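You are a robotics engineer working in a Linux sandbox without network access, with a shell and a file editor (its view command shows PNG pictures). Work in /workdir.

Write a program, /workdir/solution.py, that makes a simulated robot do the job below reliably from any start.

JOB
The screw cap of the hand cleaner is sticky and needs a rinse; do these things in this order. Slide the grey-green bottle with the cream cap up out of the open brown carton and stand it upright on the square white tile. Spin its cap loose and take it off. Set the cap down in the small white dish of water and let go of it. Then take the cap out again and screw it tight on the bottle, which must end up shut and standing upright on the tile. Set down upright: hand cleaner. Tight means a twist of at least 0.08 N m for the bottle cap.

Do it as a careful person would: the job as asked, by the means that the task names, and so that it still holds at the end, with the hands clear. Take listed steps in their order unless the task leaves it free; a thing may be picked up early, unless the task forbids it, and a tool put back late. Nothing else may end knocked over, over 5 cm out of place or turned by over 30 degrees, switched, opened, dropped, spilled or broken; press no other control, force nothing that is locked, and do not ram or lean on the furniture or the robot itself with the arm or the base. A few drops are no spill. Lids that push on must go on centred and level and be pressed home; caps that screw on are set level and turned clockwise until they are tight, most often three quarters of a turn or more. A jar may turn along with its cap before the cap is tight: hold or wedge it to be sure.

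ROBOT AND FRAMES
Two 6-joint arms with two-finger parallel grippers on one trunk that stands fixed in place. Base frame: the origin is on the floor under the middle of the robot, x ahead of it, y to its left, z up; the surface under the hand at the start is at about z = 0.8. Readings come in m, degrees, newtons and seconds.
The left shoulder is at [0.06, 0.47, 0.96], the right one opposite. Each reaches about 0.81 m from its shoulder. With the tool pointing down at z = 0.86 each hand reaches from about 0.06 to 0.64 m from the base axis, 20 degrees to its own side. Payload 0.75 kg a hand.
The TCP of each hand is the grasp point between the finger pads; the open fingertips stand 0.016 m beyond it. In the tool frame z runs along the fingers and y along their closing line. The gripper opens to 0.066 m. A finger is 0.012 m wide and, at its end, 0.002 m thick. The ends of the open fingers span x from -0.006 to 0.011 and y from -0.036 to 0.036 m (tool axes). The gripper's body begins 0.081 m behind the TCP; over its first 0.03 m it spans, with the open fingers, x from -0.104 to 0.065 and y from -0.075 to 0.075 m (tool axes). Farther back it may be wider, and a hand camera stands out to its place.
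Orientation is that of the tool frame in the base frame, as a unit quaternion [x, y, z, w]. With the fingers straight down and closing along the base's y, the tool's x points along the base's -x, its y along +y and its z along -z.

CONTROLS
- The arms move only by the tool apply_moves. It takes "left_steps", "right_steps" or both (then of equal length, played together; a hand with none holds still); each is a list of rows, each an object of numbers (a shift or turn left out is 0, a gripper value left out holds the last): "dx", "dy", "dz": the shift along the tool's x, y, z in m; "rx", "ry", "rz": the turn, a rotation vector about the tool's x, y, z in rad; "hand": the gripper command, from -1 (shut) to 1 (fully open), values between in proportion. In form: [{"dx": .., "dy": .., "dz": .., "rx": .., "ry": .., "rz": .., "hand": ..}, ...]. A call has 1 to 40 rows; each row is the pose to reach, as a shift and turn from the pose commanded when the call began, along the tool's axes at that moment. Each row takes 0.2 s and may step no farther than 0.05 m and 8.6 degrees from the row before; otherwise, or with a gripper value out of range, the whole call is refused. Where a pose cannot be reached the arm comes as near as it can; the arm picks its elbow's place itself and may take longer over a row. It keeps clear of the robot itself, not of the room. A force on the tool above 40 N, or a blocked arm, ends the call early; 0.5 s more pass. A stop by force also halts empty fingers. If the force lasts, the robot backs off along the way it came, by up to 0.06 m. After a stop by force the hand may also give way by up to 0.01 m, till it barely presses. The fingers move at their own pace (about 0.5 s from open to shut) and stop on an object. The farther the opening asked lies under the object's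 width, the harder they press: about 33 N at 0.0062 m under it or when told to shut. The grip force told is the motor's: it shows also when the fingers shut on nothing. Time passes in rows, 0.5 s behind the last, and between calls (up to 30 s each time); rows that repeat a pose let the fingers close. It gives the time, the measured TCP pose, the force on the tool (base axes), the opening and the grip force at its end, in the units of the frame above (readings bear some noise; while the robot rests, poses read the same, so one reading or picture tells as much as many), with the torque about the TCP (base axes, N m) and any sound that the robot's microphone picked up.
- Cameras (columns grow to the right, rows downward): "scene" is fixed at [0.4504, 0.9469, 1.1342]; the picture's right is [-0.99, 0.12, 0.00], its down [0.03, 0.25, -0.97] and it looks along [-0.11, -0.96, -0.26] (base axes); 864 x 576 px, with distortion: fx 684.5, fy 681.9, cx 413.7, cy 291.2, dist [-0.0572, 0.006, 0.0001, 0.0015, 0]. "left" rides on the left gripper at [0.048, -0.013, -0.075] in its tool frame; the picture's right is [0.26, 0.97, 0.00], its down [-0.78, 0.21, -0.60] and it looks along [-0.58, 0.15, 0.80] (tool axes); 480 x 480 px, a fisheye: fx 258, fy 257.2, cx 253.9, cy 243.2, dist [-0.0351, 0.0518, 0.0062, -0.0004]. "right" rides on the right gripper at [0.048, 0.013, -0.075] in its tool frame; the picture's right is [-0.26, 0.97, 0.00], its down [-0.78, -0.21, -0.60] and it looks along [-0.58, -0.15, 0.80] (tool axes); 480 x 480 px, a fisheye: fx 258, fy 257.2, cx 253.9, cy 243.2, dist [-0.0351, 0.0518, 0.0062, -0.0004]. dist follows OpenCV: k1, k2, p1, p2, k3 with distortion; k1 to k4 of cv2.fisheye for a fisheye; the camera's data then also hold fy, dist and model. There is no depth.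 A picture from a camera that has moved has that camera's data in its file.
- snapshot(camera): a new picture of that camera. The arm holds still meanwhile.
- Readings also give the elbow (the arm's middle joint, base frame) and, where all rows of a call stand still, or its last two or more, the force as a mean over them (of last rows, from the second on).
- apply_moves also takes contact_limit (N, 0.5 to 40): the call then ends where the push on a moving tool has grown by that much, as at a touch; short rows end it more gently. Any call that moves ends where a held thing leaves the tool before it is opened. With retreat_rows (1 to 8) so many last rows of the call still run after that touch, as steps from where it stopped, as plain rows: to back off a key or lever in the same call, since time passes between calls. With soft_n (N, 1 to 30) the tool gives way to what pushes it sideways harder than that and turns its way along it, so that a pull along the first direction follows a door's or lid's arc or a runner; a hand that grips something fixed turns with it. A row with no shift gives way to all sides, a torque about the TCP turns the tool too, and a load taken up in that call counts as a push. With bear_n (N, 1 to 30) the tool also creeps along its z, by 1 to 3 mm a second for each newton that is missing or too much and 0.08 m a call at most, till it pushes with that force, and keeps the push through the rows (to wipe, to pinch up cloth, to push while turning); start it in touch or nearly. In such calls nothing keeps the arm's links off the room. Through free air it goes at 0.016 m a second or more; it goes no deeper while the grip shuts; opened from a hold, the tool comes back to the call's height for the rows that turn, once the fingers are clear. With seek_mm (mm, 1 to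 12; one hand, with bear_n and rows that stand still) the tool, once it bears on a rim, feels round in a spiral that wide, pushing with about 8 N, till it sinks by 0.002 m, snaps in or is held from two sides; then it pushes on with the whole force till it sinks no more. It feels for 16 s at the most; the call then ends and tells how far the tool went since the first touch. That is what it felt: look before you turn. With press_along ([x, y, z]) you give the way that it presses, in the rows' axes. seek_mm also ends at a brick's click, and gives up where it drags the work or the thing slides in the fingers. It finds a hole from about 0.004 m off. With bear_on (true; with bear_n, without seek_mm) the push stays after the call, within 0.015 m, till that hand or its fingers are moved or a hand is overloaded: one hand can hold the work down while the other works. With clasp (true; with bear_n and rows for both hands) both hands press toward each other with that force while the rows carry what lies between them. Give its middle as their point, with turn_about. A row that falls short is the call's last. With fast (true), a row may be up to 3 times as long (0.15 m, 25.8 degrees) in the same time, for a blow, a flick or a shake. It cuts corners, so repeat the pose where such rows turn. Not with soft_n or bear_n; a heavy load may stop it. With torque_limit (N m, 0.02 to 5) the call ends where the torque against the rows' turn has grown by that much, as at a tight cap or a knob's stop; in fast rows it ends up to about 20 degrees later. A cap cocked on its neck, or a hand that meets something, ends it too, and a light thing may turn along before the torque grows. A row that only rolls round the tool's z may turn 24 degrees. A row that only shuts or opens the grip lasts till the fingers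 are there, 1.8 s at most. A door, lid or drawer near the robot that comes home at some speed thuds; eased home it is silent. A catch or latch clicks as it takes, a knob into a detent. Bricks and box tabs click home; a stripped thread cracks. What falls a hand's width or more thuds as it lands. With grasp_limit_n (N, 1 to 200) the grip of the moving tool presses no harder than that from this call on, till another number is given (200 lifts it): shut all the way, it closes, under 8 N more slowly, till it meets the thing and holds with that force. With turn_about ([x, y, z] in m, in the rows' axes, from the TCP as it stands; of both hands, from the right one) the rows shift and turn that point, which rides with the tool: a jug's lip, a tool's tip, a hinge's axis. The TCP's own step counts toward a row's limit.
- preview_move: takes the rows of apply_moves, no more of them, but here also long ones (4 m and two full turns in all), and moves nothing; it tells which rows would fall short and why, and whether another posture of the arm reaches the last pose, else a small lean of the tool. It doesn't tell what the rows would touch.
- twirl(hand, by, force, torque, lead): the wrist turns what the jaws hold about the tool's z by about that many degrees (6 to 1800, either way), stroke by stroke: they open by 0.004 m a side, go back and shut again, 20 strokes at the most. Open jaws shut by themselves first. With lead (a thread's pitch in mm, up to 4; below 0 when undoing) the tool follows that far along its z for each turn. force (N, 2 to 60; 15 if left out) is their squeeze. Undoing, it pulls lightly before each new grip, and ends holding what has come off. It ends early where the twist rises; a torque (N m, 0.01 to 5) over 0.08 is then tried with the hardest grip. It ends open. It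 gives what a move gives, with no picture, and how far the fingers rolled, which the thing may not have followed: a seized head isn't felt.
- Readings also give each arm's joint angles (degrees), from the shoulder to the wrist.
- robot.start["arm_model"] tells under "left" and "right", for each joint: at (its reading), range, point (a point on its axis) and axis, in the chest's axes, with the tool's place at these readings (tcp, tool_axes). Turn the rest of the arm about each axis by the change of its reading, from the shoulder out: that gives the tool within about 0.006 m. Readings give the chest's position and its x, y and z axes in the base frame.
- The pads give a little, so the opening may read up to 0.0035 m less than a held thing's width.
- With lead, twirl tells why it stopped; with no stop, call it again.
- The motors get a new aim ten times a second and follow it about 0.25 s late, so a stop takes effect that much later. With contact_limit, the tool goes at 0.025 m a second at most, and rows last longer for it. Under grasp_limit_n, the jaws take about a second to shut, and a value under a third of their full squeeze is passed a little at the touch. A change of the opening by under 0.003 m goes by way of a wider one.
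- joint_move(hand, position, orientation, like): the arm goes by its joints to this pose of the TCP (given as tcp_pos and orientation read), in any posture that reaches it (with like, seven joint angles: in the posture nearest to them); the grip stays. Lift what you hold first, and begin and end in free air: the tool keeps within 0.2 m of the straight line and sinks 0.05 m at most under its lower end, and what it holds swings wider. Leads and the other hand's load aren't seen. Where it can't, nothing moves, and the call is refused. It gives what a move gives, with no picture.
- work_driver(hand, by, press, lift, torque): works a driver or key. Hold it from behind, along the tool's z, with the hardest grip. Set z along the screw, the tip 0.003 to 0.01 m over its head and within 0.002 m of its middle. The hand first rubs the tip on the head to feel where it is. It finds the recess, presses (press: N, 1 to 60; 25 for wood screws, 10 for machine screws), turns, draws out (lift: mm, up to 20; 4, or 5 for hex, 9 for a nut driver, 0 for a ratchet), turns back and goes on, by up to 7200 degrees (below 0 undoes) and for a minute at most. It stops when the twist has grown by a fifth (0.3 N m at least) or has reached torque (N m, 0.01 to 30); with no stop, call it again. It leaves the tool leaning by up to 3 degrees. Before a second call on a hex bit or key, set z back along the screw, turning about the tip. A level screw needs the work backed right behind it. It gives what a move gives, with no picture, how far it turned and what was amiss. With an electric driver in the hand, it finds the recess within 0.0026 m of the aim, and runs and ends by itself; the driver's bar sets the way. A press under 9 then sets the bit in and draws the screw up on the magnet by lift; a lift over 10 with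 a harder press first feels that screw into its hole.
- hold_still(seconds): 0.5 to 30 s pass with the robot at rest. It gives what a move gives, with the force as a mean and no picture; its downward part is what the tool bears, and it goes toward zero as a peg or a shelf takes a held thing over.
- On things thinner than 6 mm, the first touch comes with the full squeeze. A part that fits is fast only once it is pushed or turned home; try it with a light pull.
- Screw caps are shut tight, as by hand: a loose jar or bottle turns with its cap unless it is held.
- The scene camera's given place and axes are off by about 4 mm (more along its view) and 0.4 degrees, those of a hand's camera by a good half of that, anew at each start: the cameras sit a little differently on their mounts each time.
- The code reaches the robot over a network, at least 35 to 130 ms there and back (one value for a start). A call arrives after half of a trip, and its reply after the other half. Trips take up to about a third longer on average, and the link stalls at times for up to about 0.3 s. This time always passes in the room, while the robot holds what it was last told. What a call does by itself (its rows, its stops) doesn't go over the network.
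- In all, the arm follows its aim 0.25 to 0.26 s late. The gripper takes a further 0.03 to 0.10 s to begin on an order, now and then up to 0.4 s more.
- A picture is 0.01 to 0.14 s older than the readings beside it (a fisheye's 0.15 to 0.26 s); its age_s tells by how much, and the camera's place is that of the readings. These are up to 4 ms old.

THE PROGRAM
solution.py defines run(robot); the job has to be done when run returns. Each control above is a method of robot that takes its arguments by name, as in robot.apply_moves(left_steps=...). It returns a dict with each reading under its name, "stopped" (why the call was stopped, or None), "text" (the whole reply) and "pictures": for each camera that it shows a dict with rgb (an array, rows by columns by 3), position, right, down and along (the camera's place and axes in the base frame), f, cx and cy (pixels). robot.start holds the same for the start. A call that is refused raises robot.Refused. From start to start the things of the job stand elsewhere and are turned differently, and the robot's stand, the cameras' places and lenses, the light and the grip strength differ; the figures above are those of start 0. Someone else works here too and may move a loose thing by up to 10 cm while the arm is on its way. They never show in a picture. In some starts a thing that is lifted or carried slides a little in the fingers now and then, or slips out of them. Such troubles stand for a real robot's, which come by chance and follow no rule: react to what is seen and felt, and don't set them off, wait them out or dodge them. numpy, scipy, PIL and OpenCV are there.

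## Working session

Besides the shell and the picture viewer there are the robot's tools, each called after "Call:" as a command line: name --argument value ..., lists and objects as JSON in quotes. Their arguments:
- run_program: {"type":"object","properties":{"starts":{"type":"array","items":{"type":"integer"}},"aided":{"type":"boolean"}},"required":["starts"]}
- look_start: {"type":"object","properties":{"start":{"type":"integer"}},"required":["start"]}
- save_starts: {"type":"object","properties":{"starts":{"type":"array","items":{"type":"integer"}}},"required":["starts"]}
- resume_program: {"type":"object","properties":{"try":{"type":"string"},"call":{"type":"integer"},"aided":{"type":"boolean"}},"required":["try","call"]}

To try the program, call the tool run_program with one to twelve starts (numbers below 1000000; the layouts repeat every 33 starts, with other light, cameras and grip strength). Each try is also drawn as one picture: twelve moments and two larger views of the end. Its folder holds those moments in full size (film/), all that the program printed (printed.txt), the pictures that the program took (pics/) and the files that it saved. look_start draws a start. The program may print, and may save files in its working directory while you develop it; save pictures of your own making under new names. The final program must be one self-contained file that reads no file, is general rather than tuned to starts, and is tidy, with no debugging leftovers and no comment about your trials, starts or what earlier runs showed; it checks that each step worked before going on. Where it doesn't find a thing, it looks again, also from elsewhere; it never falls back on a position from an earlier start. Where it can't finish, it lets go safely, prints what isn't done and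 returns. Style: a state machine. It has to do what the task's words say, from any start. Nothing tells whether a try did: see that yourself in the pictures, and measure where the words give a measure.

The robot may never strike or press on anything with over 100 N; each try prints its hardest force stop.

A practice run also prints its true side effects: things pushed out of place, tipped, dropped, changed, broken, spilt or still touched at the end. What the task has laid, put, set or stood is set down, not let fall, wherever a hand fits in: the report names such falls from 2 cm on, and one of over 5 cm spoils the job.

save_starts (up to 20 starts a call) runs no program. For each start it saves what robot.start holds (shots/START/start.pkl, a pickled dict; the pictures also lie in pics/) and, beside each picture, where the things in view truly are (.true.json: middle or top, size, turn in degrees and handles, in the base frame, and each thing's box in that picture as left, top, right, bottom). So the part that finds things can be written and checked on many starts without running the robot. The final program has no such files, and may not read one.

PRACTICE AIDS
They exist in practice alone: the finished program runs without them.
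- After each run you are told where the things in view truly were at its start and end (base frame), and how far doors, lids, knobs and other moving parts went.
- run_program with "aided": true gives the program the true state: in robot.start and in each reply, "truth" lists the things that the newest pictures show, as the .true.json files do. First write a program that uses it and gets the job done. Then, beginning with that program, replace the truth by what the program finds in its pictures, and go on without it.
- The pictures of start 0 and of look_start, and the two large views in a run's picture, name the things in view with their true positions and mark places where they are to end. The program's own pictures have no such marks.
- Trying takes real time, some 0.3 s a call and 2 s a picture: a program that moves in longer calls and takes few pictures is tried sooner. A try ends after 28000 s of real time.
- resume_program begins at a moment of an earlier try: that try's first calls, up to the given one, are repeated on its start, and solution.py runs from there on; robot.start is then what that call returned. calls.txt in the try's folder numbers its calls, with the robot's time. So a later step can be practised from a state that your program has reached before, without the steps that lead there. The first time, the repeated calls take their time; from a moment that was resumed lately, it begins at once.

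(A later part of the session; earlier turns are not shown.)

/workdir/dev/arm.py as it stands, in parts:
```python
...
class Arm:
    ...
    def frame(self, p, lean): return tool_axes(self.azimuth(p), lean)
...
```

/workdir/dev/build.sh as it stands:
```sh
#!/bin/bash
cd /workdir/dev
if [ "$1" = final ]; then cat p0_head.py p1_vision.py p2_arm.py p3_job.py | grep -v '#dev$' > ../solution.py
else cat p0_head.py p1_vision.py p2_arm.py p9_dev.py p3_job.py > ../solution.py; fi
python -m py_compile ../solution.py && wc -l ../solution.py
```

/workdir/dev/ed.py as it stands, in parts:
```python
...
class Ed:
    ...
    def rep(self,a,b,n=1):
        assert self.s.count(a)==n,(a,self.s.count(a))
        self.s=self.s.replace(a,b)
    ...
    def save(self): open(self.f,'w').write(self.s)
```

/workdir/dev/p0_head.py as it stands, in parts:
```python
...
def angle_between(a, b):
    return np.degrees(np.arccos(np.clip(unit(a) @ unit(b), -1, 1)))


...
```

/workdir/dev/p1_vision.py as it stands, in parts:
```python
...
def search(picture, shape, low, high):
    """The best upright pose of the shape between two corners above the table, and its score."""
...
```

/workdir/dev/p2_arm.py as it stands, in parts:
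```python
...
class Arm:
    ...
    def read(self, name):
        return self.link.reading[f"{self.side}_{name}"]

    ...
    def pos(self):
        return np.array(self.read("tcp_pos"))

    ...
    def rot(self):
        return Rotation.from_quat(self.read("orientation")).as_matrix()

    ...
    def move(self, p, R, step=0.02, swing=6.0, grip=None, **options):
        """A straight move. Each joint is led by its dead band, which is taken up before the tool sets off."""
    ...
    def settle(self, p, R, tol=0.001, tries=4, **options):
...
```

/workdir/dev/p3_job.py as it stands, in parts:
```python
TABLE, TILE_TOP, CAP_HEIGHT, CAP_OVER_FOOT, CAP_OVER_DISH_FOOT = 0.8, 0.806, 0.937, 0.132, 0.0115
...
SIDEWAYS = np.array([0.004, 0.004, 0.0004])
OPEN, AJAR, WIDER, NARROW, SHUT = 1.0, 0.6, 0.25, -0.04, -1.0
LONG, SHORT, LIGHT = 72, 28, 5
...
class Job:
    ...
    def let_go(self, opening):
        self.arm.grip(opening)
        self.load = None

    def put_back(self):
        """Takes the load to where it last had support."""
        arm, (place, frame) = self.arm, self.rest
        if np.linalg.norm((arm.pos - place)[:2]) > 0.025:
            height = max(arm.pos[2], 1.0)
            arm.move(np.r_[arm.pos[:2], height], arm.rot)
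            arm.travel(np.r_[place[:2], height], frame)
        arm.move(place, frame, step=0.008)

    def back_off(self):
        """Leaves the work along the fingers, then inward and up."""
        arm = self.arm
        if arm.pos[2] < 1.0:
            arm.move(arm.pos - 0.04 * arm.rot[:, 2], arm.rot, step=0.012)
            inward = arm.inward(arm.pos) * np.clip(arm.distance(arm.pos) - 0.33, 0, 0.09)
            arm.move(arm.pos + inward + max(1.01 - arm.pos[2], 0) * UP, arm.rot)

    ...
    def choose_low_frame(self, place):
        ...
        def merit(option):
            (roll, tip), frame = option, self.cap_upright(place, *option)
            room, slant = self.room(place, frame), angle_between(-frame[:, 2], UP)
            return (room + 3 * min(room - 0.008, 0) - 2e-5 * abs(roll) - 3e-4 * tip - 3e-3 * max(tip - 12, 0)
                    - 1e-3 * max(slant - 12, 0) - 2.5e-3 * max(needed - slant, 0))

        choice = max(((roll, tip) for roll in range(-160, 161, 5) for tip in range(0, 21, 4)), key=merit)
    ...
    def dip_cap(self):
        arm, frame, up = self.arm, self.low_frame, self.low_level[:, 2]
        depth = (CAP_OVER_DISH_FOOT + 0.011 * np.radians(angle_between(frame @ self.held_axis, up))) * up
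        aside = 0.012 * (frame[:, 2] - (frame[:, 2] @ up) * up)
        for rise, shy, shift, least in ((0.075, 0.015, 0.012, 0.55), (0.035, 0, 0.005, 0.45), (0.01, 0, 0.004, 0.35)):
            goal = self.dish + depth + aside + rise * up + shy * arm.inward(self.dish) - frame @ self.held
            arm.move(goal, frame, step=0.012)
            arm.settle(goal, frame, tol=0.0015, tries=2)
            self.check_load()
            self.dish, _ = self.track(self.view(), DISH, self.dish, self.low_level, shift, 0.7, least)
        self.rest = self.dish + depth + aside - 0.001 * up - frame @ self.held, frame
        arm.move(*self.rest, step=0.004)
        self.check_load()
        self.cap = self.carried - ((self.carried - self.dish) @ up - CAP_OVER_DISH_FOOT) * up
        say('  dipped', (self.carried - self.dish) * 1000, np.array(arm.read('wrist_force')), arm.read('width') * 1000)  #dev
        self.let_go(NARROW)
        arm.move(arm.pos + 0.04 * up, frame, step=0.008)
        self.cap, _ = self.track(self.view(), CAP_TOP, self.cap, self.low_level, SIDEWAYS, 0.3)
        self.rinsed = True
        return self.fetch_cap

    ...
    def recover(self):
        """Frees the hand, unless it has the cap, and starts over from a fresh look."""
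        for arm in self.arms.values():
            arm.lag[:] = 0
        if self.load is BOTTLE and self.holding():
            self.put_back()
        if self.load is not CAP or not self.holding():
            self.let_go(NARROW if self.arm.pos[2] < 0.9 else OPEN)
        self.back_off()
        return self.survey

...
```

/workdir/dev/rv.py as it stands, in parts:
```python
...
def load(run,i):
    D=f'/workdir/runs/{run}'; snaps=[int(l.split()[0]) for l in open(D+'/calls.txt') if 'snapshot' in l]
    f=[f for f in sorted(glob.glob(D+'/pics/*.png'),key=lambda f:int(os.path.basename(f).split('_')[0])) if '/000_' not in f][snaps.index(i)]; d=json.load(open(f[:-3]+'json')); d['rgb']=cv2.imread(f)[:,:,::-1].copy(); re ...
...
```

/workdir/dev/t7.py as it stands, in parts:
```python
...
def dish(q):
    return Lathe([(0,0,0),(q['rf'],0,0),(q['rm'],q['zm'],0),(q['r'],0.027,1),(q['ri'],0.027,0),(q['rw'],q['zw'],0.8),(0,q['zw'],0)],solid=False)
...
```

```bash
cd /workdir/dev; cat p9_dev.py calls.py rv.py mk_resume.sh; sed -n '/== find_dish/,/== face_bottle/p' ../runs/038_start30/out.txt | cut -c1-200 | head -90
```

```text
import pickle, time, traceback; np.set_printoptions(suppress=True, linewidth=200)
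class Dev:
    def __init__(self): self.out = open('out.txt', 'w'); self.log = []; self.n = 0; self.T = {}; self.job = None; self.fits = []; self.r = None
    def say(self, *a): print(f'[{self.n}]', *[np.round(x, 1) if isinstance(x, np.ndarray) else round(x, 2) if isinstance(x, float) else x for x in a], file=self.out, flush=True)
    def truth(self, r):
        for t in r.get('truth', []):
            k = {'hand cleaner bottle': 'bottle', 'bottle cap': 'cap', 'baking tile': 'tile', 'mixing dish': 'dish', 'open carton': 'carton'}.get(t['name'])
            if k and 'centre' in t:
                if k in ('tile', 'dish', 'carton') and k in self.T and np.linalg.norm(np.subtract(t['centre'], self.T[k]['centre'])) > 0.004: self.say('  !!MOVED', k, self.T[k]['centre'], t['centre'])
                self.T[k] = t
    def call(self, name, r):
        self.n += 1; self.r = r; self.log.append((self.n, name, {k: v for k, v in r.items() if k not in ('pictures', 'truth')}))
        x = ' | '.join(t for t in r['text'].split('\n') if 'joints allow' not in t and not t.startswith(('left_', 'right_', 'chest', 'time', 'stops so far')))
        if x.strip(): self.say('  !!', x[:260])
    def snap(self, cam, r):
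        self.n += 1; self.truth(r); self.log.append((self.n, 'snap ' + cam, dict(truth=dict(self.T))))
    def state(self):
        f = lambda t: f"{np.round(np.array(t['centre']) * 1000).astype(int)} y{t['yaw']:.0f} t{t['tilt']}"
        return ' '.join(k[0].upper() + f(self.T[k]) for k in ('bottle', 'cap') if k in self.T)
    def fit(self, picture, shape, pos, rot, score):
        name = next((k for k, v in globals().items() if v is shape), 'BOTTLE')
        self.fits.append((self.n, name, picture.eye, picture.axes, np.packbits(picture.free), pos, rot, score))
    def see(self, job, picture, shape, pos, rot, score, word='see'):
        if pos is None: return self.say('  ' + word, next((k for k, v in globals().items() if v is shape), 'BOTTLE'), 'nothing')
        self.fit(picture, shape, pos, rot, score); name = self.fits[-1][1]
        t = self.T.get({'TILE': 'tile', 'DISH': 'dish'}.get(name))
        self.say('  ' + word, name, score, (pos * 1000).round().astype(int), 'tilt', np.degrees(rotvec(align(UP, rot[:, 2])))[:2], 'hand', job.in_hand(pos) * 1000, t['centre'] if t else self.state())
    def off_tile(self):
        if 'tile' in self.T and 'bottle' in self.T: o = np.subtract(self.T['bottle']['centre'], self.T['tile']['centre']) * 1000; return f"{np.abs(o @ spin(self.T['tile']['yaw']))[:2].max():.0f} {o[:2].round()}"
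    PEEK = False
    def peek(self, job, word):
        if self.PEEK: job.link.snapshot('scene'); b, c = (np.array(self.T[k]['centre']) * 1000 for k in ('bottle', 'cap')); self.say('   peek', word, c[:2].round().astype(int), (c - b)[:2].round().astype(int), self.T['bottle']['tilt'], self.T['bottle']['yaw'], self.T['cap']['yaw'])
    def save(self): pickle.dump((self.log, self.fits), open('log.pkl', 'wb'))
DEV = Dev(); say = DEV.say
import pickle,json,glob,sys,numpy as np
exec(''.join(open(f'/workdir/dev/{f}').read() for f in ('p0_head.py','p1_vision.py','p2_arm.py')).replace('DEV.','#'))
np.set_printoptions(suppress=True,precision=1,linewidth=220)
class R: pass
r=R(); r.start=pickle.load(open(f'/workdir/shots/0/start.pkl','rb')); L=Link(r); arm=Arm(L,'left')
log=pickle.load(open(f'/workdir/runs/{sys.argv[1]}/log.pkl','rb'))[0]
for n,name,rd in log:
    if int(sys.argv[2])<=n<=int(sys.argv[3]):
        if 'left_tcp_pos' in rd:
            L.reading=rd; print(n,f"t{rd['time']:.1f}",arm.pos*1000,f'str {arm.stretch(arm.pos,arm.rot):.3f} F',np.array(rd['left_wrist_force']).round(),'q',arm.joints,f"w{rd['left_width']*1000:.1f}",(rd['stopped'] or '')[:60])
        else: print(n,name,{k:(np.array(t['centre'])*1000).round().astype(int).tolist()+[t['tilt']] for k,t in rd['truth'].items() if k in sys.argv[4:]})
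import sys,os
from util import *
src=''.join(open(f'/workdir/dev/{f}').read() for f in ('p0_head.py','p1_vision.py')); exec(src)
def load(run,i):
    D=f'/workdir/runs/{run}'; snaps=[int(l.split()[0]) for l in open(D+'/calls.txt') if 'snapshot' in l]
    f=[f for f in sorted(glob.glob(D+'/pics/*.png'),key=lambda f:int(os.path.basename(f).split('_')[0])) if '/000_' not in f][snaps.index(i)]; d=json.load(open(f[:-3]+'json')); d['rgb']=cv2.imread(f)[:,:,::-1].copy(); return d
def draw(pic,items,label='',zoom=1.3,W=480):
    uv=[pic.project(sh.outline((pic.eye-p)@R)[0]@R.T+p) for sh,p,R in items]
    if uv and zoom: a=np.vstack(uv); c=(a.min(0)+a.max(0))/2; size=int(max(np.ptp(a,axis=0).max()*zoom,140))
    else: c=np.array(pic.free.shape[::-1])/2; size=pic.free.shape[1]
    S=W/size; M=np.array([[S,0,W/2-S*c[0]],[0,S,W/2-S*c[1]]]); rgb=pic.data['rgb'].copy(); rgb[...,2]=np.where(pic.free==0,np.minimum(255,rgb[...,2].astype(int)+30),rgb[...,2])
    im=cv2.warpAffine(rgb,M,(W,W),flags=cv2.INTER_CUBIC)
    for u,col in zip(uv,[(255,0,0),(0,255,255),(255,0,255),(0,0,255)]):
        for q in u@M[:,:2].T+M[:,2]: cv2.circle(im,(int(round(q[0])),int(round(q[1]))),1,col,-1)
    cv2.putText(im,label,(5,20),0,0.6,(0,255,0),2); return im
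def restore(run,n,fits):
    pic=Picture(load(run,n)); F=[f for f in fits if f[0]==n]
    if F: pic.eye=F[0][2]; pic.free=np.unpackbits(F[0][4]).reshape(pic.free.shape)
    return pic,F
if __name__=='__main__':
    ims=[]
    for a in sys.argv[1:]:
        if '_' in a: run=a; log,fits=pickle.load(open(f'/workdir/runs/{run}/log.pkl','rb')); continue
        n=int(a.rstrip('w')); pic,F=restore(run,n,fits)
        ims.append(draw(pic,[(globals()[f[1]],f[5],f[6]) for f in F if f[1]],f'{n} '+' '.join(f'{f[7]:.2f}' for f in F),0 if a[-1]=='w' else 1.3))
    grid(ims,4,'/workdir/v/a.jpg')
#!/bin/bash
# mk_resume.sh RUN CALL "python lines that set job fields and state"
cd /workdir/dev; ./build.sh >/dev/null
python - "$1" "$2" "$3" <<'PY'
import sys,pickle,re,numpy as np
run,n=sys.argv[1],int(sys.argv[2]); D=f'/workdir/runs/{run}'
log,fits=pickle.load(open(D+'/log.pkl','rb')); txt=open(D+'/out.txt').read()
st=pickle.load(open('/workdir/shots/0/start.pkl','rb')); st={k:st[k] for k in ('arm_model','chest position','chest axes')}
rd=[e[2] for e in log if e[0]<=n and 'left_tcp_pos' in e[2]][-1]
M=[[float(x)/1000 for x in m.split()] for m in re.findall(r'mount \[(.*?)\]',txt)]
B=[f for f in fits if f[0]<=n and f[1] in('BOTTLE','BODY')][-1]; T=[f for f in fits if f[0]<=n and f[1]=='TILE'][-1]
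s=open('/workdir/solution.py').read()
s=s.replace("    job = Job(robot)\n",f"    robot.start = {{**{st!r}, **{rd!r}, **robot.start}}\n    job = Job(robot)\n")
pre=f"""job.arms['left'].mount, job.arms['right'].mount = np.array({M[:2]})
job.bottle = np.array({B[5].tolist()}); job.level = align(UP, np.array({B[6][:,2].tolist()})); job.cap = job.bottle; job.tight_gap = 0
job.tile, job.tile_rot = np.array({T[5].tolist()}), np.array({T[6].tolist()}); job.freed = job.stood = True
"""
s=s.replace("    state = job.prepare\n","".join("    "+l+"\n" for l in (pre+sys.argv[3]).split("\n")))
open('/workdir/solution.py','w').write(s)
PY
python -m py_compile ../solution.py
[99] == find_dish left 180.1
[101]   scan DISH 0.81 [540 398 800] tilt [-1.   0.4] hand [-54.3 166.2 339.1] [0.553, 0.417, 0.813]
[103]   scan DISH 0.91 [553 412 802] tilt [-2.1 -2.3] hand [ 14.8  18.7 223.7] [0.553, 0.417, 0.813]
[103]   room (-140, 12) 23.49 834 slant 12.9 needed -5.0
[105] == dip_cap left 195.5
[109]   see DISH 0.87 [554 412 800] tilt [-2.2 -0.5] hand [ -5.5  -6.1 106.2] [0.553, 0.417, 0.813]
[113]   see DISH 0.8 [554 415 798] tilt [-2.5 -0.3] hand [-9.  -9.8 59.4] [0.553, 0.417, 0.813]
[115]   see DISH 0.66 [554 416 795] tilt [-2.2 -0.6] hand [-4.9 -5.8 38.9] [0.553, 0.417, 0.813]
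[116]   dipped [ 2.9 -0.1 17.5] [ 1.6 -0.4 12.3] 23.4
[119]   see CAP_TOP 0.84 [559 410 807] tilt [-2.3 -0.4] hand [-4.5  3.6 50.9] B[431 146 871] y93 t0 C[559 414 811] y8 t0
[119] == fetch_cap left 215.8
[123]   see CAP_TOP 0.64 [558 410 807] tilt [-2.3 -0.4] hand [-1.4 -4.9 33. ] B[431 146 871] y93 t0 C[559 413 812] y8 t2
[127]   see CAP_TOP 0.61 [559 408 807] tilt [-2.3 -0.4] hand [-2.1 -0.8 34.5] B[431 146 871] y93 t0 C[559 412 811] y8 t0
[131]   see CAP_TOP 0.59 [560 408 807] tilt [-2.3 -0.4] hand [ 0.6 -3.5 33.4] B[431 146 871] y93 t0 C[560 411 812] y4 t1
[133]   !!MOVED dish [0.555, 0.415, 0.814] [0.557, 0.41, 0.813]
[133]   see CAP_TOP 0.63 [563 402 807] tilt [-2.3 -0.4] hand [-0.   5.7 21.3] B[431 146 871] y93 t0 C[563 405 812] y6 t0
[137]   see CAP_TOP 0.64 [563 399 807] tilt [-2.3 -0.4] hand [-3.7 -3.3 35.7] B[431 146 871] y93 t0 C[563 403 811] y6 t0
[139]   !!MOVED dish [0.557, 0.408, 0.813] [0.556, 0.414, 0.813]
[139]   see CAP_TOP 0.55 [562 402 807] tilt [-2.3 -0.4] hand [ 2.4 -5.5 16.6] B[431 146 871] y93 t0 C[562 404 811] y13 t0
[142]   see CAP_TOP 0.51 [563 401 808] tilt [-2.3 -0.4] hand [ 2.  -3.4 16.3] B[431 146 871] y93 t0 C[563 403 812] y12 t1
[145]   see CAP_TOP 0.53 [562 404 808] tilt [-2.3 -0.4] hand [ 2.1 -3.1 16.3] B[431 146 871] y93 t0 C[562 406 812] y12 t1
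[148]   see CAP_TOP 0.55 [563 405 808] tilt [-2.3 -0.4] hand [ 2.4 -3.3 15.5] B[431 146 871] y93 t0 C[563 406 812] y12 t1
[149] SETBACK the fingers missed the cap 
[151] B[431 146 871] y93 t0 C[562 408 812] y13 t1
[151] == recover left 251.2
[154] == survey left 257.5
[156]   !!MOVED dish [0.555, 0.419, 0.813] [0.536, 0.429, 0.813]
[156]   scan WHOLE_BODY 0.84 [433 125 939] tilt [-1.6 -0. ] hand [-95.7 -55.3 298.5] B[431 146 871] y93 t0 C[531 428 811] y12 t0
[156]   scan TILE 0.84 [460 103 802] tilt [ 1.8 -4.1] hand [-60.  -49.5 434.4] [0.457, 0.126, 0.803]
[156]   off tile 23.28 [-24.7  13.6   0. ] true 24 [-26.  20.]
[156] == face_bottle left 262.2
```

```bash
cd /workdir/dev; python calls.py 038_start30 113 156 cap dish | cut -c1-210; python rv.py 038_start30 115w 119w 131w 133w 139w 148w 150w 151w
```

```text
113 snap left {'cap': [558, 414, 848, 12], 'dish': [553, 417, 813, 0]}
114 t209.4 [553.1 416.1 835.1] str 0.458 F [ 2. -2.  6.] q [   5.3   29.5   93.1    3.4   44.6 -143.5] w23.4 
115 snap left {'cap': [557, 415, 824, 12], 'dish': [553, 417, 813, 0]}
116 t211.2 [553.6 416.3 825. ] str 0.455 F [ 2. -0. 12.] q [   5.2   30.5   93.8    4.    42.6 -143.7] w23.4 
117 t213.4 [553.9 415.7 825.2] str 0.455 F [-2. -1.  0.] q [   5.1   30.5   93.8    4.3   42.6 -143.9] w31.3 
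118 t215.8 [550.8 418.6 856.9] str 0.463 F [ 1.  0. -9.] q [   5.    27.5   91.7    3.4   49.1 -143.4] w31.3 
119 snap left {'cap': [559, 414, 811, 0], 'dish': [554, 417, 813, 0]}
120 t217.6 [555.3 413.  841.1] str 0.461 F [0. 1. 6.] q [   5.7   29.3   92.2    3.1   45.6 -142.8] w41.4 
121 t219.0 [555.2 409.6 840.9] str 0.461 F [1. 1. 6.] q [   6.1   29.4   92.1    3.    45.8 -142.2] w41.4 
122 t220.3 [554.9 409.2 840.4] str 0.461 F [ 4. -0.  4.] q [   6.2   29.4   92.2    3.    45.6 -142. ] w41.4 
123 snap left {'cap': [559, 413, 812, 2], 'dish': [554, 417, 814, 2]}
124 t221.8 [552.7 409.3 839.6] str 0.461 F [-5. -0.  2.] q [   6.    29.4   92.2    3.5   46.2 -142.7] w41.4 
125 t223.1 [551.8 410.6 839.8] str 0.461 F [-15.   1.  -1.] q [   5.9   29.4   92.3    3.5   46.5 -142.8] w41.4 
126 t224.5 [554.2 411.1 841.4] str 0.462 F [-12.   1.   3.] q [   5.9   29.4   91.8    3.2   46.6 -142.7] w41.4 
127 snap left {'cap': [559, 412, 811, 0], 'dish': [555, 415, 813, 0]}
128 t226.0 [556.2 410.1 841.5] str 0.462 F [ 4. -0.  4.] q [   6.    29.4   92.     3.3   45.7 -142.4] w41.4 
129 t227.3 [555.6 407.9 840.6] str 0.461 F [1. 1. 4.] q [   6.3   29.5   92.     3.    45.6 -142.3] w41.4 
130 t228.7 [554.2 407.  840.4] str 0.461 F [-6. -0.  2.] q [   6.3   29.4   92.1    3.5   46.  -142.4] w41.4 
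131 snap left {'cap': [560, 411, 812, 1], 'dish': [555, 415, 814, 1]}
132 t230.1 [555.8 407.7 827.1] str 0.459 F [-8. -1.  6.] q [   6.2   30.9   92.6    3.6   43.7 -142.6] w41.0 
133 snap left {'cap': [563, 405, 812, 0], 'dish': [557, 410, 813, 0]}
134 t232.0 [556.1 403.3 836.7] str 0.464 F [  1.   1. -10.] q [   6.8   30.4   91.1    3.2   46.3 -141.6] w41.4 
135 t233.4 [560.1 401.8 842.6] str 0.469 F [-0.  1. -8.] q [   6.9   30.4   89.9    2.9   47.4 -141.3] w41.4 
136 t234.7 [560.7 400.8 843.4] str 0.469 F [ 9. -0. -5.] q [   7.2   30.3   89.9    2.4   47.2 -140.6] w41.4 
137 snap left {'cap': [563, 403, 811, 0], 'dish': [557, 408, 813, 0]}
138 t236.6 [559.3 397.1 824.3] str 0.465 F [2. 0. 5.] q [   7.5   32.1   91.     3.    44.3 -141.2] w41.4 
139 snap left {'cap': [562, 404, 811, 0], 'dish': [556, 414, 813, 0]}
140 t238.1 [559.6 397.4 823.6] str 0.464 F [ 6. -3. 12.] q [   7.4   32.    91.3    3.4   43.7 -141.9] w35.3 
141 t239.4 [559.6 398.  823.7] str 0.462 F [15. -6. 11.] q [   7.4   31.7   91.9    3.1   42.9 -141.3] w35.3 
142 snap left {'cap': [563, 403, 812, 1], 'dish': [556, 413, 813, 0]}
143 t240.9 [559.5 398.4 823.8] str 0.462 F [-1. -5. 10.] q [   7.4   31.7   91.9    3.1   42.9 -141.3] w35.3 
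144 t242.2 [558.7 401.  823.7] str 0.463 F [-10.  -3.  11.] q [   7.1   31.9   91.4    3.1   43.9 -141.5] w35.3 
145 snap left {'cap': [562, 406, 812, 1], 'dish': [555, 416, 813, 0]}
146 t243.7 [558.8 401.1 823. ] str 0.463 F [ 9. -7. 18.] q [   7.1   31.9   91.7    2.9   43.5 -141.4] w35.3 
147 t245.1 [559.  401.8 823. ] str 0.461 F [10. -8. 20.] q [   6.9   31.7   92.     3.3   43.  -141.7] w35.3 
148 snap left {'cap': [563, 406, 812, 1], 'dish': [555, 417, 813, 0]}
149 t251.2 [558.9 403.7 823. ] str 0.459 F [ 4. -6. 18.] q [   6.7   31.5   92.6    3.5   42.1 -142.1] w34.9 
150 snap scene {'cap': [562, 408, 812, 1], 'dish': [555, 419, 813, 1]}
151 snap left {'cap': [562, 408, 812, 1], 'dish': [555, 419, 813, 1]}
152 t252.4 [558.9 404.  823. ] str 0.460 F [ 0. -5. 17.] q [   6.7   31.5   92.5    3.4   42.4 -141.9] w35.3 
153 t254.6 [540.  415.3 834.6] str 0.455 F [13. -2. -7.] q [   5.6   28.9   93.8    3.    47.4 -141.8] w32.0 
154 t257.5 [ 445.8  428.  1009.6] str 0.433 F [ 3. -1. -7.] q [   5.1    0.2  100.     2.4   70.3 -140.7] w32.0 
155 t262.2 [ 327.7  332.6 1155.4] str 0.429 F [ 4.  1. -6.] q [ 17.7 -25.5 101.1  14.6  79.7 -31.9] w65.9 
156 snap left {'cap': [531, 428, 811, 0], 'dish': [536, 429, 813, 0]}
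```

View /workdir/v/a.jpg

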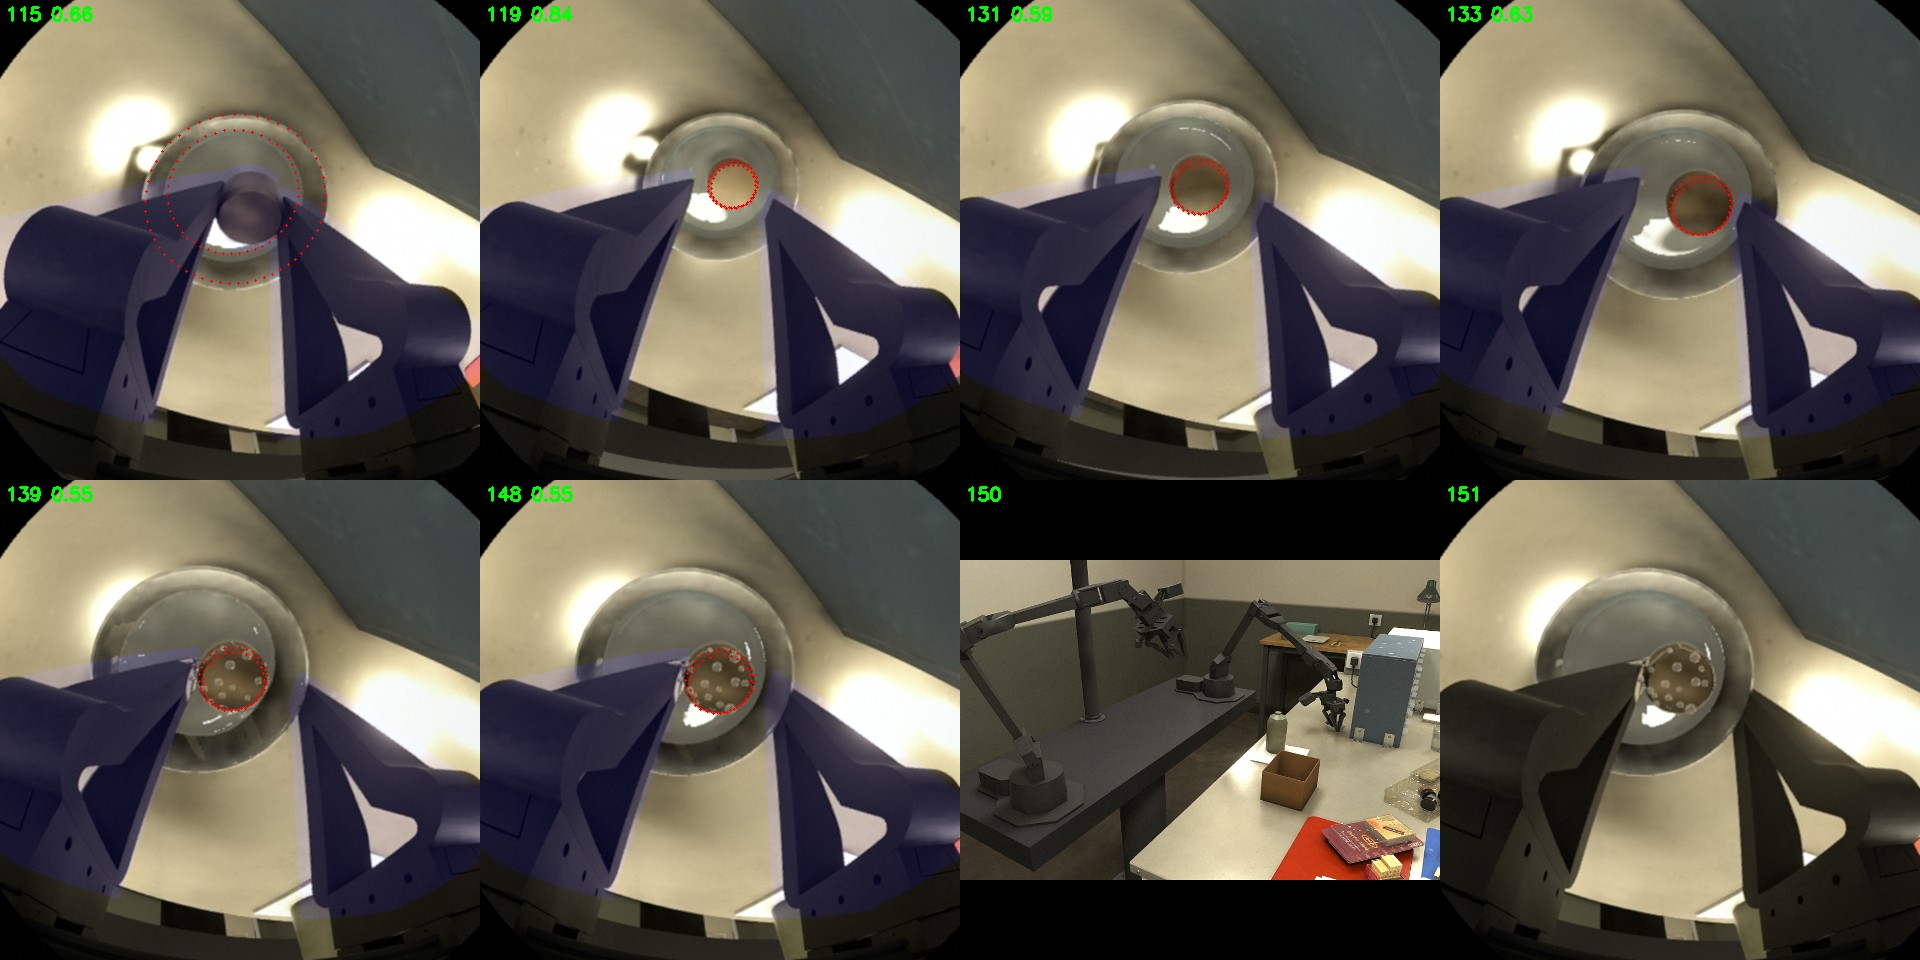

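```bash
cd /workdir/dev; cat p1_vision.py | sed -n 1,256p | cut -c1-170
```

```text
OPPONENT = np.float32([[0.33, 2.0, 0.6], [0.33, -2.0, 0.6], [0.33, 0.0, -1.2]])
FINGER = np.array([[-0.002, -0.001, 0.017], [0.0105, -0.001, 0.017], [-0.002, 0.002, 0.017], [0.0105, 0.002, 0.017],
                   [-0.028, 0.005, -0.06], [0.03, 0.005, -0.06], [-0.028, 0.04, -0.06], [0.025, 0.04, -0.06]])


class Picture:
    """A camera picture with its lens, its edges and a mask of the pixels that nothing near hides."""

    def __init__(self, data, mount=np.zeros(3)):
        self.data = data
        self.axes = np.array([data["right"], data["down"], data["along"]])
        self.eye = np.array(data["position"]) + mount @ self.axes
        self.rgb = cv2.GaussianBlur(np.float32(data["rgb"]), (0, 0), 0.7)
        self.colour = self.rgb @ OPPONENT
        self.free = np.ones(self.rgb.shape[:2], np.uint8)
        self.fields = {}

    def project(self, points):
        x, y, z = np.moveaxis((points - self.eye) @ self.axes.T, -1, 0)
        k = self.data["dist"]
        if self.data["model"] == "fisheye":
            radius = np.hypot(x, y)
            angle = np.arctan2(radius, z)
            gain = angle * np.polyval([*k[3::-1], 1], np.minimum(angle, 1.3) ** 2) / np.maximum(radius, 1e-9)
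            u, v = x * gain, y * gain
        else:
            a, b = x / np.maximum(z, 0.01), y / np.maximum(z, 0.01)
            square = np.minimum(a * a + b * b, 1.5)
            gain = np.polyval([k[4], k[1], k[0], 1], square)
            u = a * gain + 2 * k[2] * a * b + k[3] * (square + 2 * a * a)
            v = b * gain + 2 * k[3] * a * b + k[2] * (square + 2 * b * b)
        return np.stack([u * self.data["f"] + self.data["cx"], v * self.data["fy"] + self.data["cy"]], -1)

    def ground(self, pixels, point, normal):
        """Where the rays of these pixels meet a plane; rays that miss it are left out."""
        flat = (pixels - [self.data["cx"], self.data["cy"]]) / [self.data["f"], self.data["fy"]]
        angles = np.linspace(0, 1.3, 60)
        side = self.project(self.eye + np.c_[np.sin(angles), 0 * angles, np.cos(angles)] @ self.axes)
        angle = np.interp(np.linalg.norm(flat, axis=1), (side[:, 0] - self.data["cx"]) / self.data["f"], angles)
        rays = np.c_[unit(flat) * np.sin(angle)[:, None], np.cos(angle)] @ self.axes
        rays = rays[rays @ normal < -0.05]
        return self.eye + rays * ((point - self.eye) @ normal / (rays @ normal))[:, None]

    def hide(self, corners):
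        """Masks the convex body with these corners."""
        share = np.linspace(0, 1, 6)[:, None, None, None]
        pixels = self.project(share * corners[:, None] + (1 - share) * corners).reshape(-1, 2)
        cv2.fillConvexPoly(self.free, cv2.convexHull(np.int32(np.round(pixels))), 0)
        self.fields = {}

    @staticmethod
    def sample(image, pixels):
        pixels = np.float32(pixels if pixels.ndim == 3 else pixels[None])
        return cv2.remap(image, pixels, None, cv2.INTER_LINEAR, borderValue=0)

    def tones(self):
        """Blueness and brightness of each pixel, relative to the table's."""
        red, green, blue = np.moveaxis(self.rgb + 10, -1, 0)
        blueness = np.log(blue / red)
        table = (green > np.percentile(green, 60)) & (blueness < np.percentile(blueness[green > np.percentile(green, 60)], 70))
        return blueness - np.median(blueness[table]), green / np.median(green[table])

    def warmth(self, points):
        """How much redder than green the picture is at most of these points."""
        red, green, _ = self.sample(self.rgb, self.project(points))[0].T + 10
        return np.median(np.log(red / green))

    def hide_carton(self):
        blueness, brightness = self.tones()
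        brown = cv2.morphologyEx(np.uint8((blueness < -0.3) & (brightness < 0.85)), cv2.MORPH_OPEN, np.ones((3, 3)))
        self.free[cv2.dilate(brown, cv2.getStructuringElement(cv2.MORPH_ELLIPSE, (11, 11))) > 0] = 0
        self.fields = {}

    def cabinet(self):
        """Pixels of the blue cabinet, with its worn grey edges."""
        blueness, brightness = self.tones()
        dark = (brightness < 0.7) & (self.free > 0)
        core = cv2.morphologyEx(np.uint8(dark & (blueness > 0.3)), cv2.MORPH_OPEN, np.ones((5, 5)))
        whole = (cv2.dilate(core, np.ones((25, 25))) > 0) & dark & (blueness > 0.08)
        return np.argwhere(cv2.dilate(np.uint8(whole), np.ones((3, 3)))[::3, ::3])[:, ::-1] * 3.0

    def field(self, blur):
        """Edge directions as doubled angles, of length near 1 on a clear edge."""
        if blur not in self.fields:
            smooth = cv2.GaussianBlur(self.colour, (0, 0), 0.8)
            gx, gy = cv2.Sobel(smooth, -1, 1, 0, scale=1 / 8), cv2.Sobel(smooth, -1, 0, 1, scale=1 / 8)
            xx, yy, xy = (gx * gx).sum(2), (gy * gy).sum(2), (gx * gy).sum(2)
            field = np.dstack([xx - yy, 2 * xy]) * (self.free / (xx + yy + 12))[..., None]
            self.fields[blur] = cv2.GaussianBlur(np.float32(field), (0, 0), blur) if blur else np.float32(field)
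        return self.fields[blur]

    def trace(self, points, tangents):
        """Pixels of outline points and the outline's normals there."""
        pixels = self.project(points)
        along = unit(self.project(points + 1e-4 * tangents) - pixels)
        return pixels, np.stack([-along[..., 1], along[..., 0]], -1)


class Lathe:
    """A turned shape, given as (radius, height, weight of the crease there) from the bottom up."""

    def __init__(self, profile, solid=True):
        self.profile, self.solid, self.least = np.array(profile, float), solid, 0.5

    def outline(self, eye):
        """Points, tangents and weights of the edges that show from the eye, all in the shape's frame."""
        r, z, crease = self.profile.T
        out, up, distance, bearing = np.diff(z), -np.diff(r), np.hypot(*eye[:2]), np.arctan2(eye[1], eye[0])
        level = out * r[1:] - up * (eye[2] - z[1:])
        edges = []
        for k in range(1, len(r) - 1):
            angles = np.linspace(0, 2 * np.pi, int(16 + 1100 * r[k]), endpoint=False)
            below, above = (out[j] * distance * np.cos(angles) > level[j] for j in (k - 1, k))
            weights = np.where(below != above, 1.0, below * crease[k])
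            edges += [(r[k], z[k], a, 0, 0, w) for a, w in zip(angles, weights) if w > 0]
        for k in np.flatnonzero(np.abs(level) < np.abs(out) * distance):
            grazing, side = np.arccos(level[k] / (out[k] * distance)), distance / np.hypot(distance, eye[2] - z[k])
            count = int(np.hypot(side * out[k], up[k]) / 0.003)
            edges += [(r[k] - f * up[k], z[k] + f * out[k], a, -up[k], out[k], 1)
                      for f in (np.arange(count) + 0.5) / max(count, 1) for a in (grazing, -grazing)]
        radius, height, angle, flare, rise, weights = np.array(edges).T
        cos, sin, level = np.cos(angle + bearing), np.sin(angle + bearing), rise == 0
        points = np.c_[radius * cos, radius * sin, height]
        tangents = unit(np.c_[flare * cos - level * sin, flare * sin + level * cos, rise])
        if self.solid:
            rays = points + unit(eye - points) * np.arange(0.002, 0.12, 0.002)[:, None, None]
            weights *= (np.hypot(rays[..., 0], rays[..., 1]) > np.interp(rays[..., 2], z, r) - 0.0003).all(0)
        return points[weights > 0], tangents[weights > 0], weights[weights > 0]


class Wire:
    """A shape of straight edges, each given by its two ends."""

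    def __init__(self, segments, spacing):
        rows = [(a + f * (b - a), unit(b - a)) for a, b in np.array(segments, float)
                for f in np.linspace(0.08, 0.92, max(2, int(np.linalg.norm(b - a) / spacing)))]
        (self.points, self.tangents), self.least = np.array(rows).transpose(1, 0, 2), 0.8

    def outline(self, eye):
        return self.points, self.tangents, np.ones(len(self.points))


def agreement(picture, shape, pos, rot, changes, blur):
    """How well the outline lies on edges, for each change (shift, turn) of the pose."""
    points, tangents, weights = shape.outline((picture.eye - pos) @ rot)
    turns = (turn(changes[:, 3:]) @ rot).transpose(0, 2, 1)
    pixels, normals = picture.trace(points @ turns + (pos + changes[:, :3])[:, None], tangents @ turns)
    field, (nx, ny) = picture.sample(picture.field(blur), pixels), np.moveaxis(normals, -1, 0)
    shown = picture.sample(picture.free, pixels) @ weights
    return (field[..., 0] * (nx * nx - ny * ny) + field[..., 1] * 2 * nx * ny) @ weights / np.maximum(shown, shape.least * weights.sum())


def refine(picture, shape, pos, rot, prior, spread, spans=(6, 4, 3, 2, 2, 2)):
    """Draws the outline onto the nearest edges; the prior pose holds it within about the spread."""
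    for span in spans:
        points, tangents, weights = shape.outline((picture.eye - pos) @ rot)
        arms = points @ rot.T
        pixels, normals = picture.trace(arms + pos, tangents @ rot.T)
        steps = np.arange(-span - 1, span + 1.1, 0.5)
        across = pixels[:, None] + steps[:, None] * normals[:, None]
        sideways = normals[:, None, ::-1] * [-1, 1]
        colours = sum(picture.sample(picture.colour, across + k * sideways) for k in (-1.5, 0, 1.5)) / 3
        strength = np.linalg.norm(colours[:, 2:] - colours[:, :-2], axis=2)
        left, mid, right = strength[:, :-2], strength[:, 1:-1], strength[:, 2:]
        peaks = np.sqrt(mid) * (mid >= left) * (mid >= right) * picture.sample(picture.free, across)[:, 2:-2]
        pick = np.arange(len(peaks)), (peaks * np.exp(-0.5 * (steps[2:-2] / (0.7 * span)) ** 2)).argmax(1)
        misses = steps[2:-2][pick[1]] + 0.25 * (right - left)[pick] / np.maximum((2 * mid - left - right)[pick], 1e-6)
        weights = weights * peaks[pick] ** 4 / (peaks[pick] ** 4 + 25)
        slopes = np.stack([((picture.project(arms + pos + 1e-4 * e) - pixels) * normals).sum(1) / 1e-4 for e in np.eye(3)], 1)
        slopes, misses = np.c_[slopes, np.cross(arms, slopes)], np.where(weights > 0, misses, 0)
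        drift, change = np.r_[pos - prior[0], rotvec(rot @ prior[1].T)], np.zeros(6)
        for _ in range(4):
            trust = 0.5 * weights / (1 + ((misses - slopes @ change) / (0.3 * span)) ** 2)
            change = np.linalg.solve(slopes.T * trust @ slopes + np.diag(spread ** -2.0), slopes.T * trust @ misses - drift / spread ** 2)
        pos, rot = pos + change[:3], turn(change[3:]) @ rot
    return pos, rot


def locate(picture, shape, pos, rot, shift, tilt, twist=0.1, draws=2500):
    """Best pose of the shape within about this shift (m) and tilt (degrees) of the guess, and its score."""
    spread, random = np.r_[np.ones(3) * shift, np.radians([tilt, tilt, twist])], np.random.default_rng(0)
    changes = random.normal(size=(draws, 6)) * spread
    for blur, jitter in ((3.5, 0.25), (2.0, 0.1), (1.0, 0)):
        scores = agreement(picture, shape, pos, rot, changes, blur)
        best = changes[np.argsort(-scores)[:24]]
        changes = np.vstack([best, np.repeat(best, draws // 60, 0) + random.normal(size=(draws // 60 * 24, 6)) * spread * jitter])
    poses = [refine(picture, shape, pos + c[:3], turn(c[3:]) @ rot, (pos, rot), spread) for c in best[:12:3]]
    scores = [agreement(picture, shape, *pose, np.zeros((1, 6)), 0)[0] for pose in poses]
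    return *poses[int(np.argmax(scores))], max(scores)


def search(picture, shape, low, high):
    """The best upright pose of the shape between two corners above the table, and its score."""
    random, hits, twist = np.random.default_rng(0), [], 45.0 * (shape is TILE)
    probes, has_tone = TONES.get(shape, BOTTLE_TONE)
    fitting = np.uint8(has_tone(*picture.tones())) * picture.free

    def likeness(places, turns):
        pixels = picture.project(probes @ turns.transpose(0, 2, 1) + places[:, None])
        return picture.sample(fitting, pixels).mean(1) / np.maximum(picture.sample(picture.free, pixels).mean(1), 0.5)

    def best(pos, rot, changes, blur, count):
        changes = changes[likeness(pos + changes[:, :3], turn(changes[:, 3:]) @ rot) > 0.65]
        scores = agreement(picture, shape, pos, rot, changes, blur) if len(changes) else []
        return [(scores[k], pos + changes[k, :3], turn(changes[k, 3:]) @ rot) for k in np.argsort(scores)[-count:]]

    for cell in np.stack(np.meshgrid(*(np.arange(a + 0.03, b + 0.03, 0.06) for a, b in zip(low[:2], high[:2])), low[2]), -1).reshape(-1, 3):
        hits += best(cell, np.eye(3), random.uniform(-1, 1, (2500, 6)) * [0.032, 0.032, 0.02, 0.04, 0.04, np.radians(twist)], 1.5, 6)
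    for count, size, blur in ((40, 0.004, 1.0), (12, 0.002, 0.6)):
        hits = [hit for _, pos, rot in sorted(hits, key=lambda hit: -hit[0])[:count]
                for hit in best(pos, rot, random.normal(size=(250, 6)) * size * np.array([1, 1, 1, 6, 6, twist / 3]), blur, 1)]
    fits = [locate(picture, shape, pos, rot, 0.006, 2, 0.1 + twist / 15, 600) for _, pos, rot in sorted(hits, key=lambda hit: -hit[0])[:4]]
    return max((fit for fit in fits if likeness(fit[0][None], fit[1][None]) > 0.7), key=lambda fit: fit[2], default=(None, None, 0))


BODY_PROFILE = [(0.031, -0.062, 0), (0.031, -0.0343, 0), (0.0252, -0.0171, 0.7), (0.0098, -0.0081, 0)]
CAP_PROFILE = [(0.0098, -0.0076, 0), (0.0126, -0.0076, 0), (0.0126, 0.0053, 0.4), (0.0112, 0.0075, 0.5), (0, 0.0075, 0)]


def rings(*circles):
    """Points on level circles, each given as (radius, height)."""
    return np.array([(r * np.cos(a), r * np.sin(a), z) for a in np.arange(12) * np.pi / 6 for r, z in circles])


def is_white(blueness, brightness):
    return (blueness > 0.06) & (brightness > 0.7)


def is_cream(blueness, brightness):
    return (blueness < -0.06) & (brightness > 0.68) | (brightness > 1.05)


def capped(gap):
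    """The bottle with its cap so far above its tight place."""
    return Lathe(BODY_PROFILE + [(r, z + gap, crease) for r, z, crease in CAP_PROFILE])


BOTTLE = capped(0)
BODY = Lathe(BODY_PROFILE + [(0, -0.0081, 0)])
WHOLE_BODY = Lathe([(0, -0.132, 0), (0.029, -0.132, 0), (0.031, -0.13, 0)] + BODY_PROFILE[1:] + [(0, -0.0081, 0)])
CAP = Lathe(CAP_PROFILE)
CAP_TOP = Lathe([(0.0126, -0.002, 0), (0.0126, 0.001, 0)] + CAP_PROFILE[2:])
DISH = Lathe([(0, 0, 0), (0.02, 0, 0), (0.0295, 0.007, 0), (0.0357, 0.027, 1), (0.0345, 0.027, 0), (0.029, 0.0123, 0.8),
              (0, 0.0123, 0)], solid=False)
SQUARE = 0.075 * np.array([[1, 1, 0], [-1, 1, 0], [-1, -1, 0], [1, -1, 0]])
TILE = Wire(np.stack([SQUARE, np.roll(SQUARE, 1, 0)], 1), 0.007)
FINGER_EDGES = np.array([[(-0.001, 0, 0.016), (-0.0132, 0.003, -0.02)], [(-0.001, 0, 0.016), (0.0092, 0, 0.016)],
                         [(0.0092, 0.0002, 0.016), (0.0137, 0.0116, -0.008)]])
CAP_HULL = rings((0.0145, -0.009), (0.0145, 0.009))
BOTTLE_HULL = rings((0.035, -0.135), (0.035, -0.025), (0.015, 0.009))
CAP_SPOTS, SHOULDER_SPOTS = rings((0.006, 0.0075)), rings((0.021, -0.015))
BOTTLE_TONE = rings((0.022, -0.03), (0.022, -0.05))[::3], lambda blueness, brightness: blueness < 0.04
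TONES = {TILE: (np.vstack([0.8 * SQUARE, 0.4 * (SQUARE + np.roll(SQUARE, 1, 0)), 0.4 * SQUARE]), is_white),
         DISH: (0.16 * SQUARE + [0, 0, 0.018], is_white),
         CAP_TOP: (CAP_SPOTS[::2], is_cream)}
```

```bash
cd /workdir/dev; cat > dipoff.py <<'E'
import pickle,glob,sys,re,numpy as np
for D in sorted(sum((glob.glob(f'/workdir/runs/{r}_*') for r in sys.argv[1:]),[])):
    try: log=pickle.load(open(D+'/log.pkl','rb'))[0]; t=open(D+'/out.txt').read()
    except Exception: continue
    m=re.search(r'\[(\d+)\] == fetch_cap',t); r=re.search(r'room \((.*?)\) (\S+) \d+ slant (\S+)',t); e=re.search(r'\[(\d+)\] == \w+',t[m.end():]) if m else None
    if not m or not r: continue
    T=[rd['truth'] for n,nm,rd in log if n==int(m[1])][0]
    if 'cap' not in T: continue
    T2=[rd['truth'] for n,nm,rd in log if n<=int(e[1]) and 'truth' in rd][-1]; T0=[rd['truth'] for n,nm,rd in log if 'truth' in rd and 'dish' in rd['truth']][0]
    d=np.array(T['dish']['centre'][:2]); u=d-[0.06,0.47]; u/=np.linalg.norm(u); o=(np.array(T['cap']['centre'][:2])-d)*1000
    print(D[-14:],r[1],'room',r[2],'slant',r[3],'off out/side',round(o@u,1),round(o@[-u[1],u[0]],1),'calls',int(e[1])-int(m[1]),'dish moved',(np.linalg.norm(np.subtract(T2['dish']['centre'],T0['dish']['centre']))*1000).round(), re.search(r'dipped (\[.*?\])',t)[1])
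E
python dipoff.py 033 034 035 037 038 | tail -40
```

```text
037_start51004 -135, 12 room 23.7 slant 10.45 off out/side 6.1 -0.2 calls 8 dish moved 5.0 [ 5.8  0.5 14.4]
037_start51006 155, 8 room 24.5 slant 14.63 off out/side -0.2 4.5 calls 9 dish moved 2.0 [-0.8  1.7 12.5]
uns/038_start0 -110, 4 room 24.47 slant 2.86 off out/side -2.1 0.7 calls 11 dish moved 6.0 [-1.5  0.2 12. ]
ns/038_start10 -10, 0 room 15.76 slant 15.51 off out/side 2.4 -1.5 calls 15 dish moved 0.0 [ 4.  -0.8 11.7]
ns/038_start14 -95, 8 room 14.57 slant 7.53 off out/side 1.6 1.5 calls 11 dish moved 2.0 [ 1.2 -2.  12.6]
ns/038_start22 35, 4 room 30.0 slant 11.91 off out/side -0.8 1.8 calls 10 dish moved 4.0 [ 2.9  0.7 10.9]
ns/038_start30 -140, 12 room 23.49 slant 12.9 off out/side 5.3 -2.4 calls 32 dish moved 3.0 [ 2.9 -0.1 17.5]
uns/038_start4 0, 0 room 30.0 slant 7.83 off out/side -1.0 1.7 calls 12 dish moved 1.0 [ 0.9 -1.1 11.2]
038_start51004 -130, 12 room 27.51 slant 10.45 off out/side 6.4 -2.2 calls 15 dish moved 21.0 [ 5.4 -0.3 14.2]
038_start51006 0, 0 room 30.0 slant 16.29 off out/side 1.7 1.0 calls 11 dish moved 1.0 [ 3.6 -2.7 10.3]
```

```bash
cd /workdir/dev; cp p3_job.py old_p3_job_v7.py; cat > e1.py <<'E'
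from ed import Ed
e=Ed('p3_job.py')
e.rep("""        depth = (CAP_OVER_DISH_FOOT + 0.011 * np.radians(angle_between(frame @ self.held_axis, up))) * up
        aside = 0.012 * (frame[:, 2] - (frame[:, 2] @ up) * up)
""","""        tipped = frame @ self.held_axis - up
        landing = (CAP_OVER_DISH_FOOT + 0.011 * np.linalg.norm(tipped)) * up + 0.012 * tipped
""")
e.rep("goal = self.dish + depth + aside + rise * up","goal = self.dish + landing + rise * up")
e.rep("self.rest = self.dish + depth + aside - 0.001 * up","self.rest = self.dish + landing - 0.001 * up")
e.rep("self.cap = self.carried - ((self.carried - self.dish) @ up - CAP_OVER_DISH_FOOT) * up","self.cap = self.carried - 0.012 * tipped - ((self.carried - self.dish) @ up - CAP_OVER_DISH_FOOT) * up")
e.rep("""            return (room + 3 * min(room - 0.008, 0) - 2e-5 * abs(roll) - 3e-4 * tip - 3e-3 * max(tip - 12, 0)
                    - 1e-3 * max(slant - 12, 0) - 2.5e-3 * max(needed - slant, 0))
""","""            return (room + 2 * min(room - 0.016, 0) + 2 * min(room - 0.008, 0) - 2e-5 * abs(roll) - 2e-3 * tip
                    - 4e-3 * max(tip - 12, 0) - 1e-3 * max(slant - 12, 0) - 5e-3 * max(needed - slant, 0))
""")
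e.rep("1.0, 0.6, 0.25, -0.04, -1.0","1.0, 0.6, 0.2, -0.04, -1.0")
e.rep("""    def put_back(self):""","""    def free_hand(self):
        \"\"\"Opens the fingers; near the table only as far as it takes to let go, since they may be in the dish.\"\"\"
        width = self.arm.read("width") + 0.006 * (self.arm.read("grip_force") > 3)
        self.let_go(np.interp(width, [0.032, 0.066], [NARROW, OPEN]) if self.arm.pos[2] < 0.9 else OPEN)

    def put_back(self):""")
e.s=e.s.replace("self.let_go(NARROW if self.arm.pos[2] < 0.9 else OPEN)","self.free_hand()") if hasattr(e,'s') else None
e.save()
E
cat ed.py; python e1.py; grep -n "free_hand\|NARROW if" p3_job.py
```

```text
import re
class Ed:
    def __init__(self,f): self.f=f; self.s=open(f).read()
    def rep(self,a,b,n=1):
        assert self.s.count(a)==n,(a,self.s.count(a))
        self.s=self.s.replace(a,b)
    def meth(self,name,new):
        m=re.search(r'    def '+name+r'\(self.*?(?=\n    def |\n    # [A-Z]|\n    @property|\n    @static|\n\ndef |\n\nclass |\Z)',self.s,re.S)
        self.s=self.s[:m.start()]+(new.strip('\n')+'\n' if new.strip() else '')+self.s[m.end()+(not new.strip()):]
    def save(self): open(self.f,'w').write(self.s)
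146:    def free_hand(self):
580:            self.free_hand()
587:        self.free_hand()
```

```bash
cd /workdir/dev; cat > e1.py <<'E'
from ed import Ed
e=Ed('p3_job.py')
e.rep("            arm.move(arm.pos - 0.04 * arm.rot[:, 2], arm.rot, step=0.012)\n","            arm.settle(arm.pos - 0.04 * arm.rot[:, 2], arm.rot, tol=0.008, tries=2, step=0.012)\n")
e.save()
E
python e1.py; ./build.sh
```

```text
1145 ../solution.py
```

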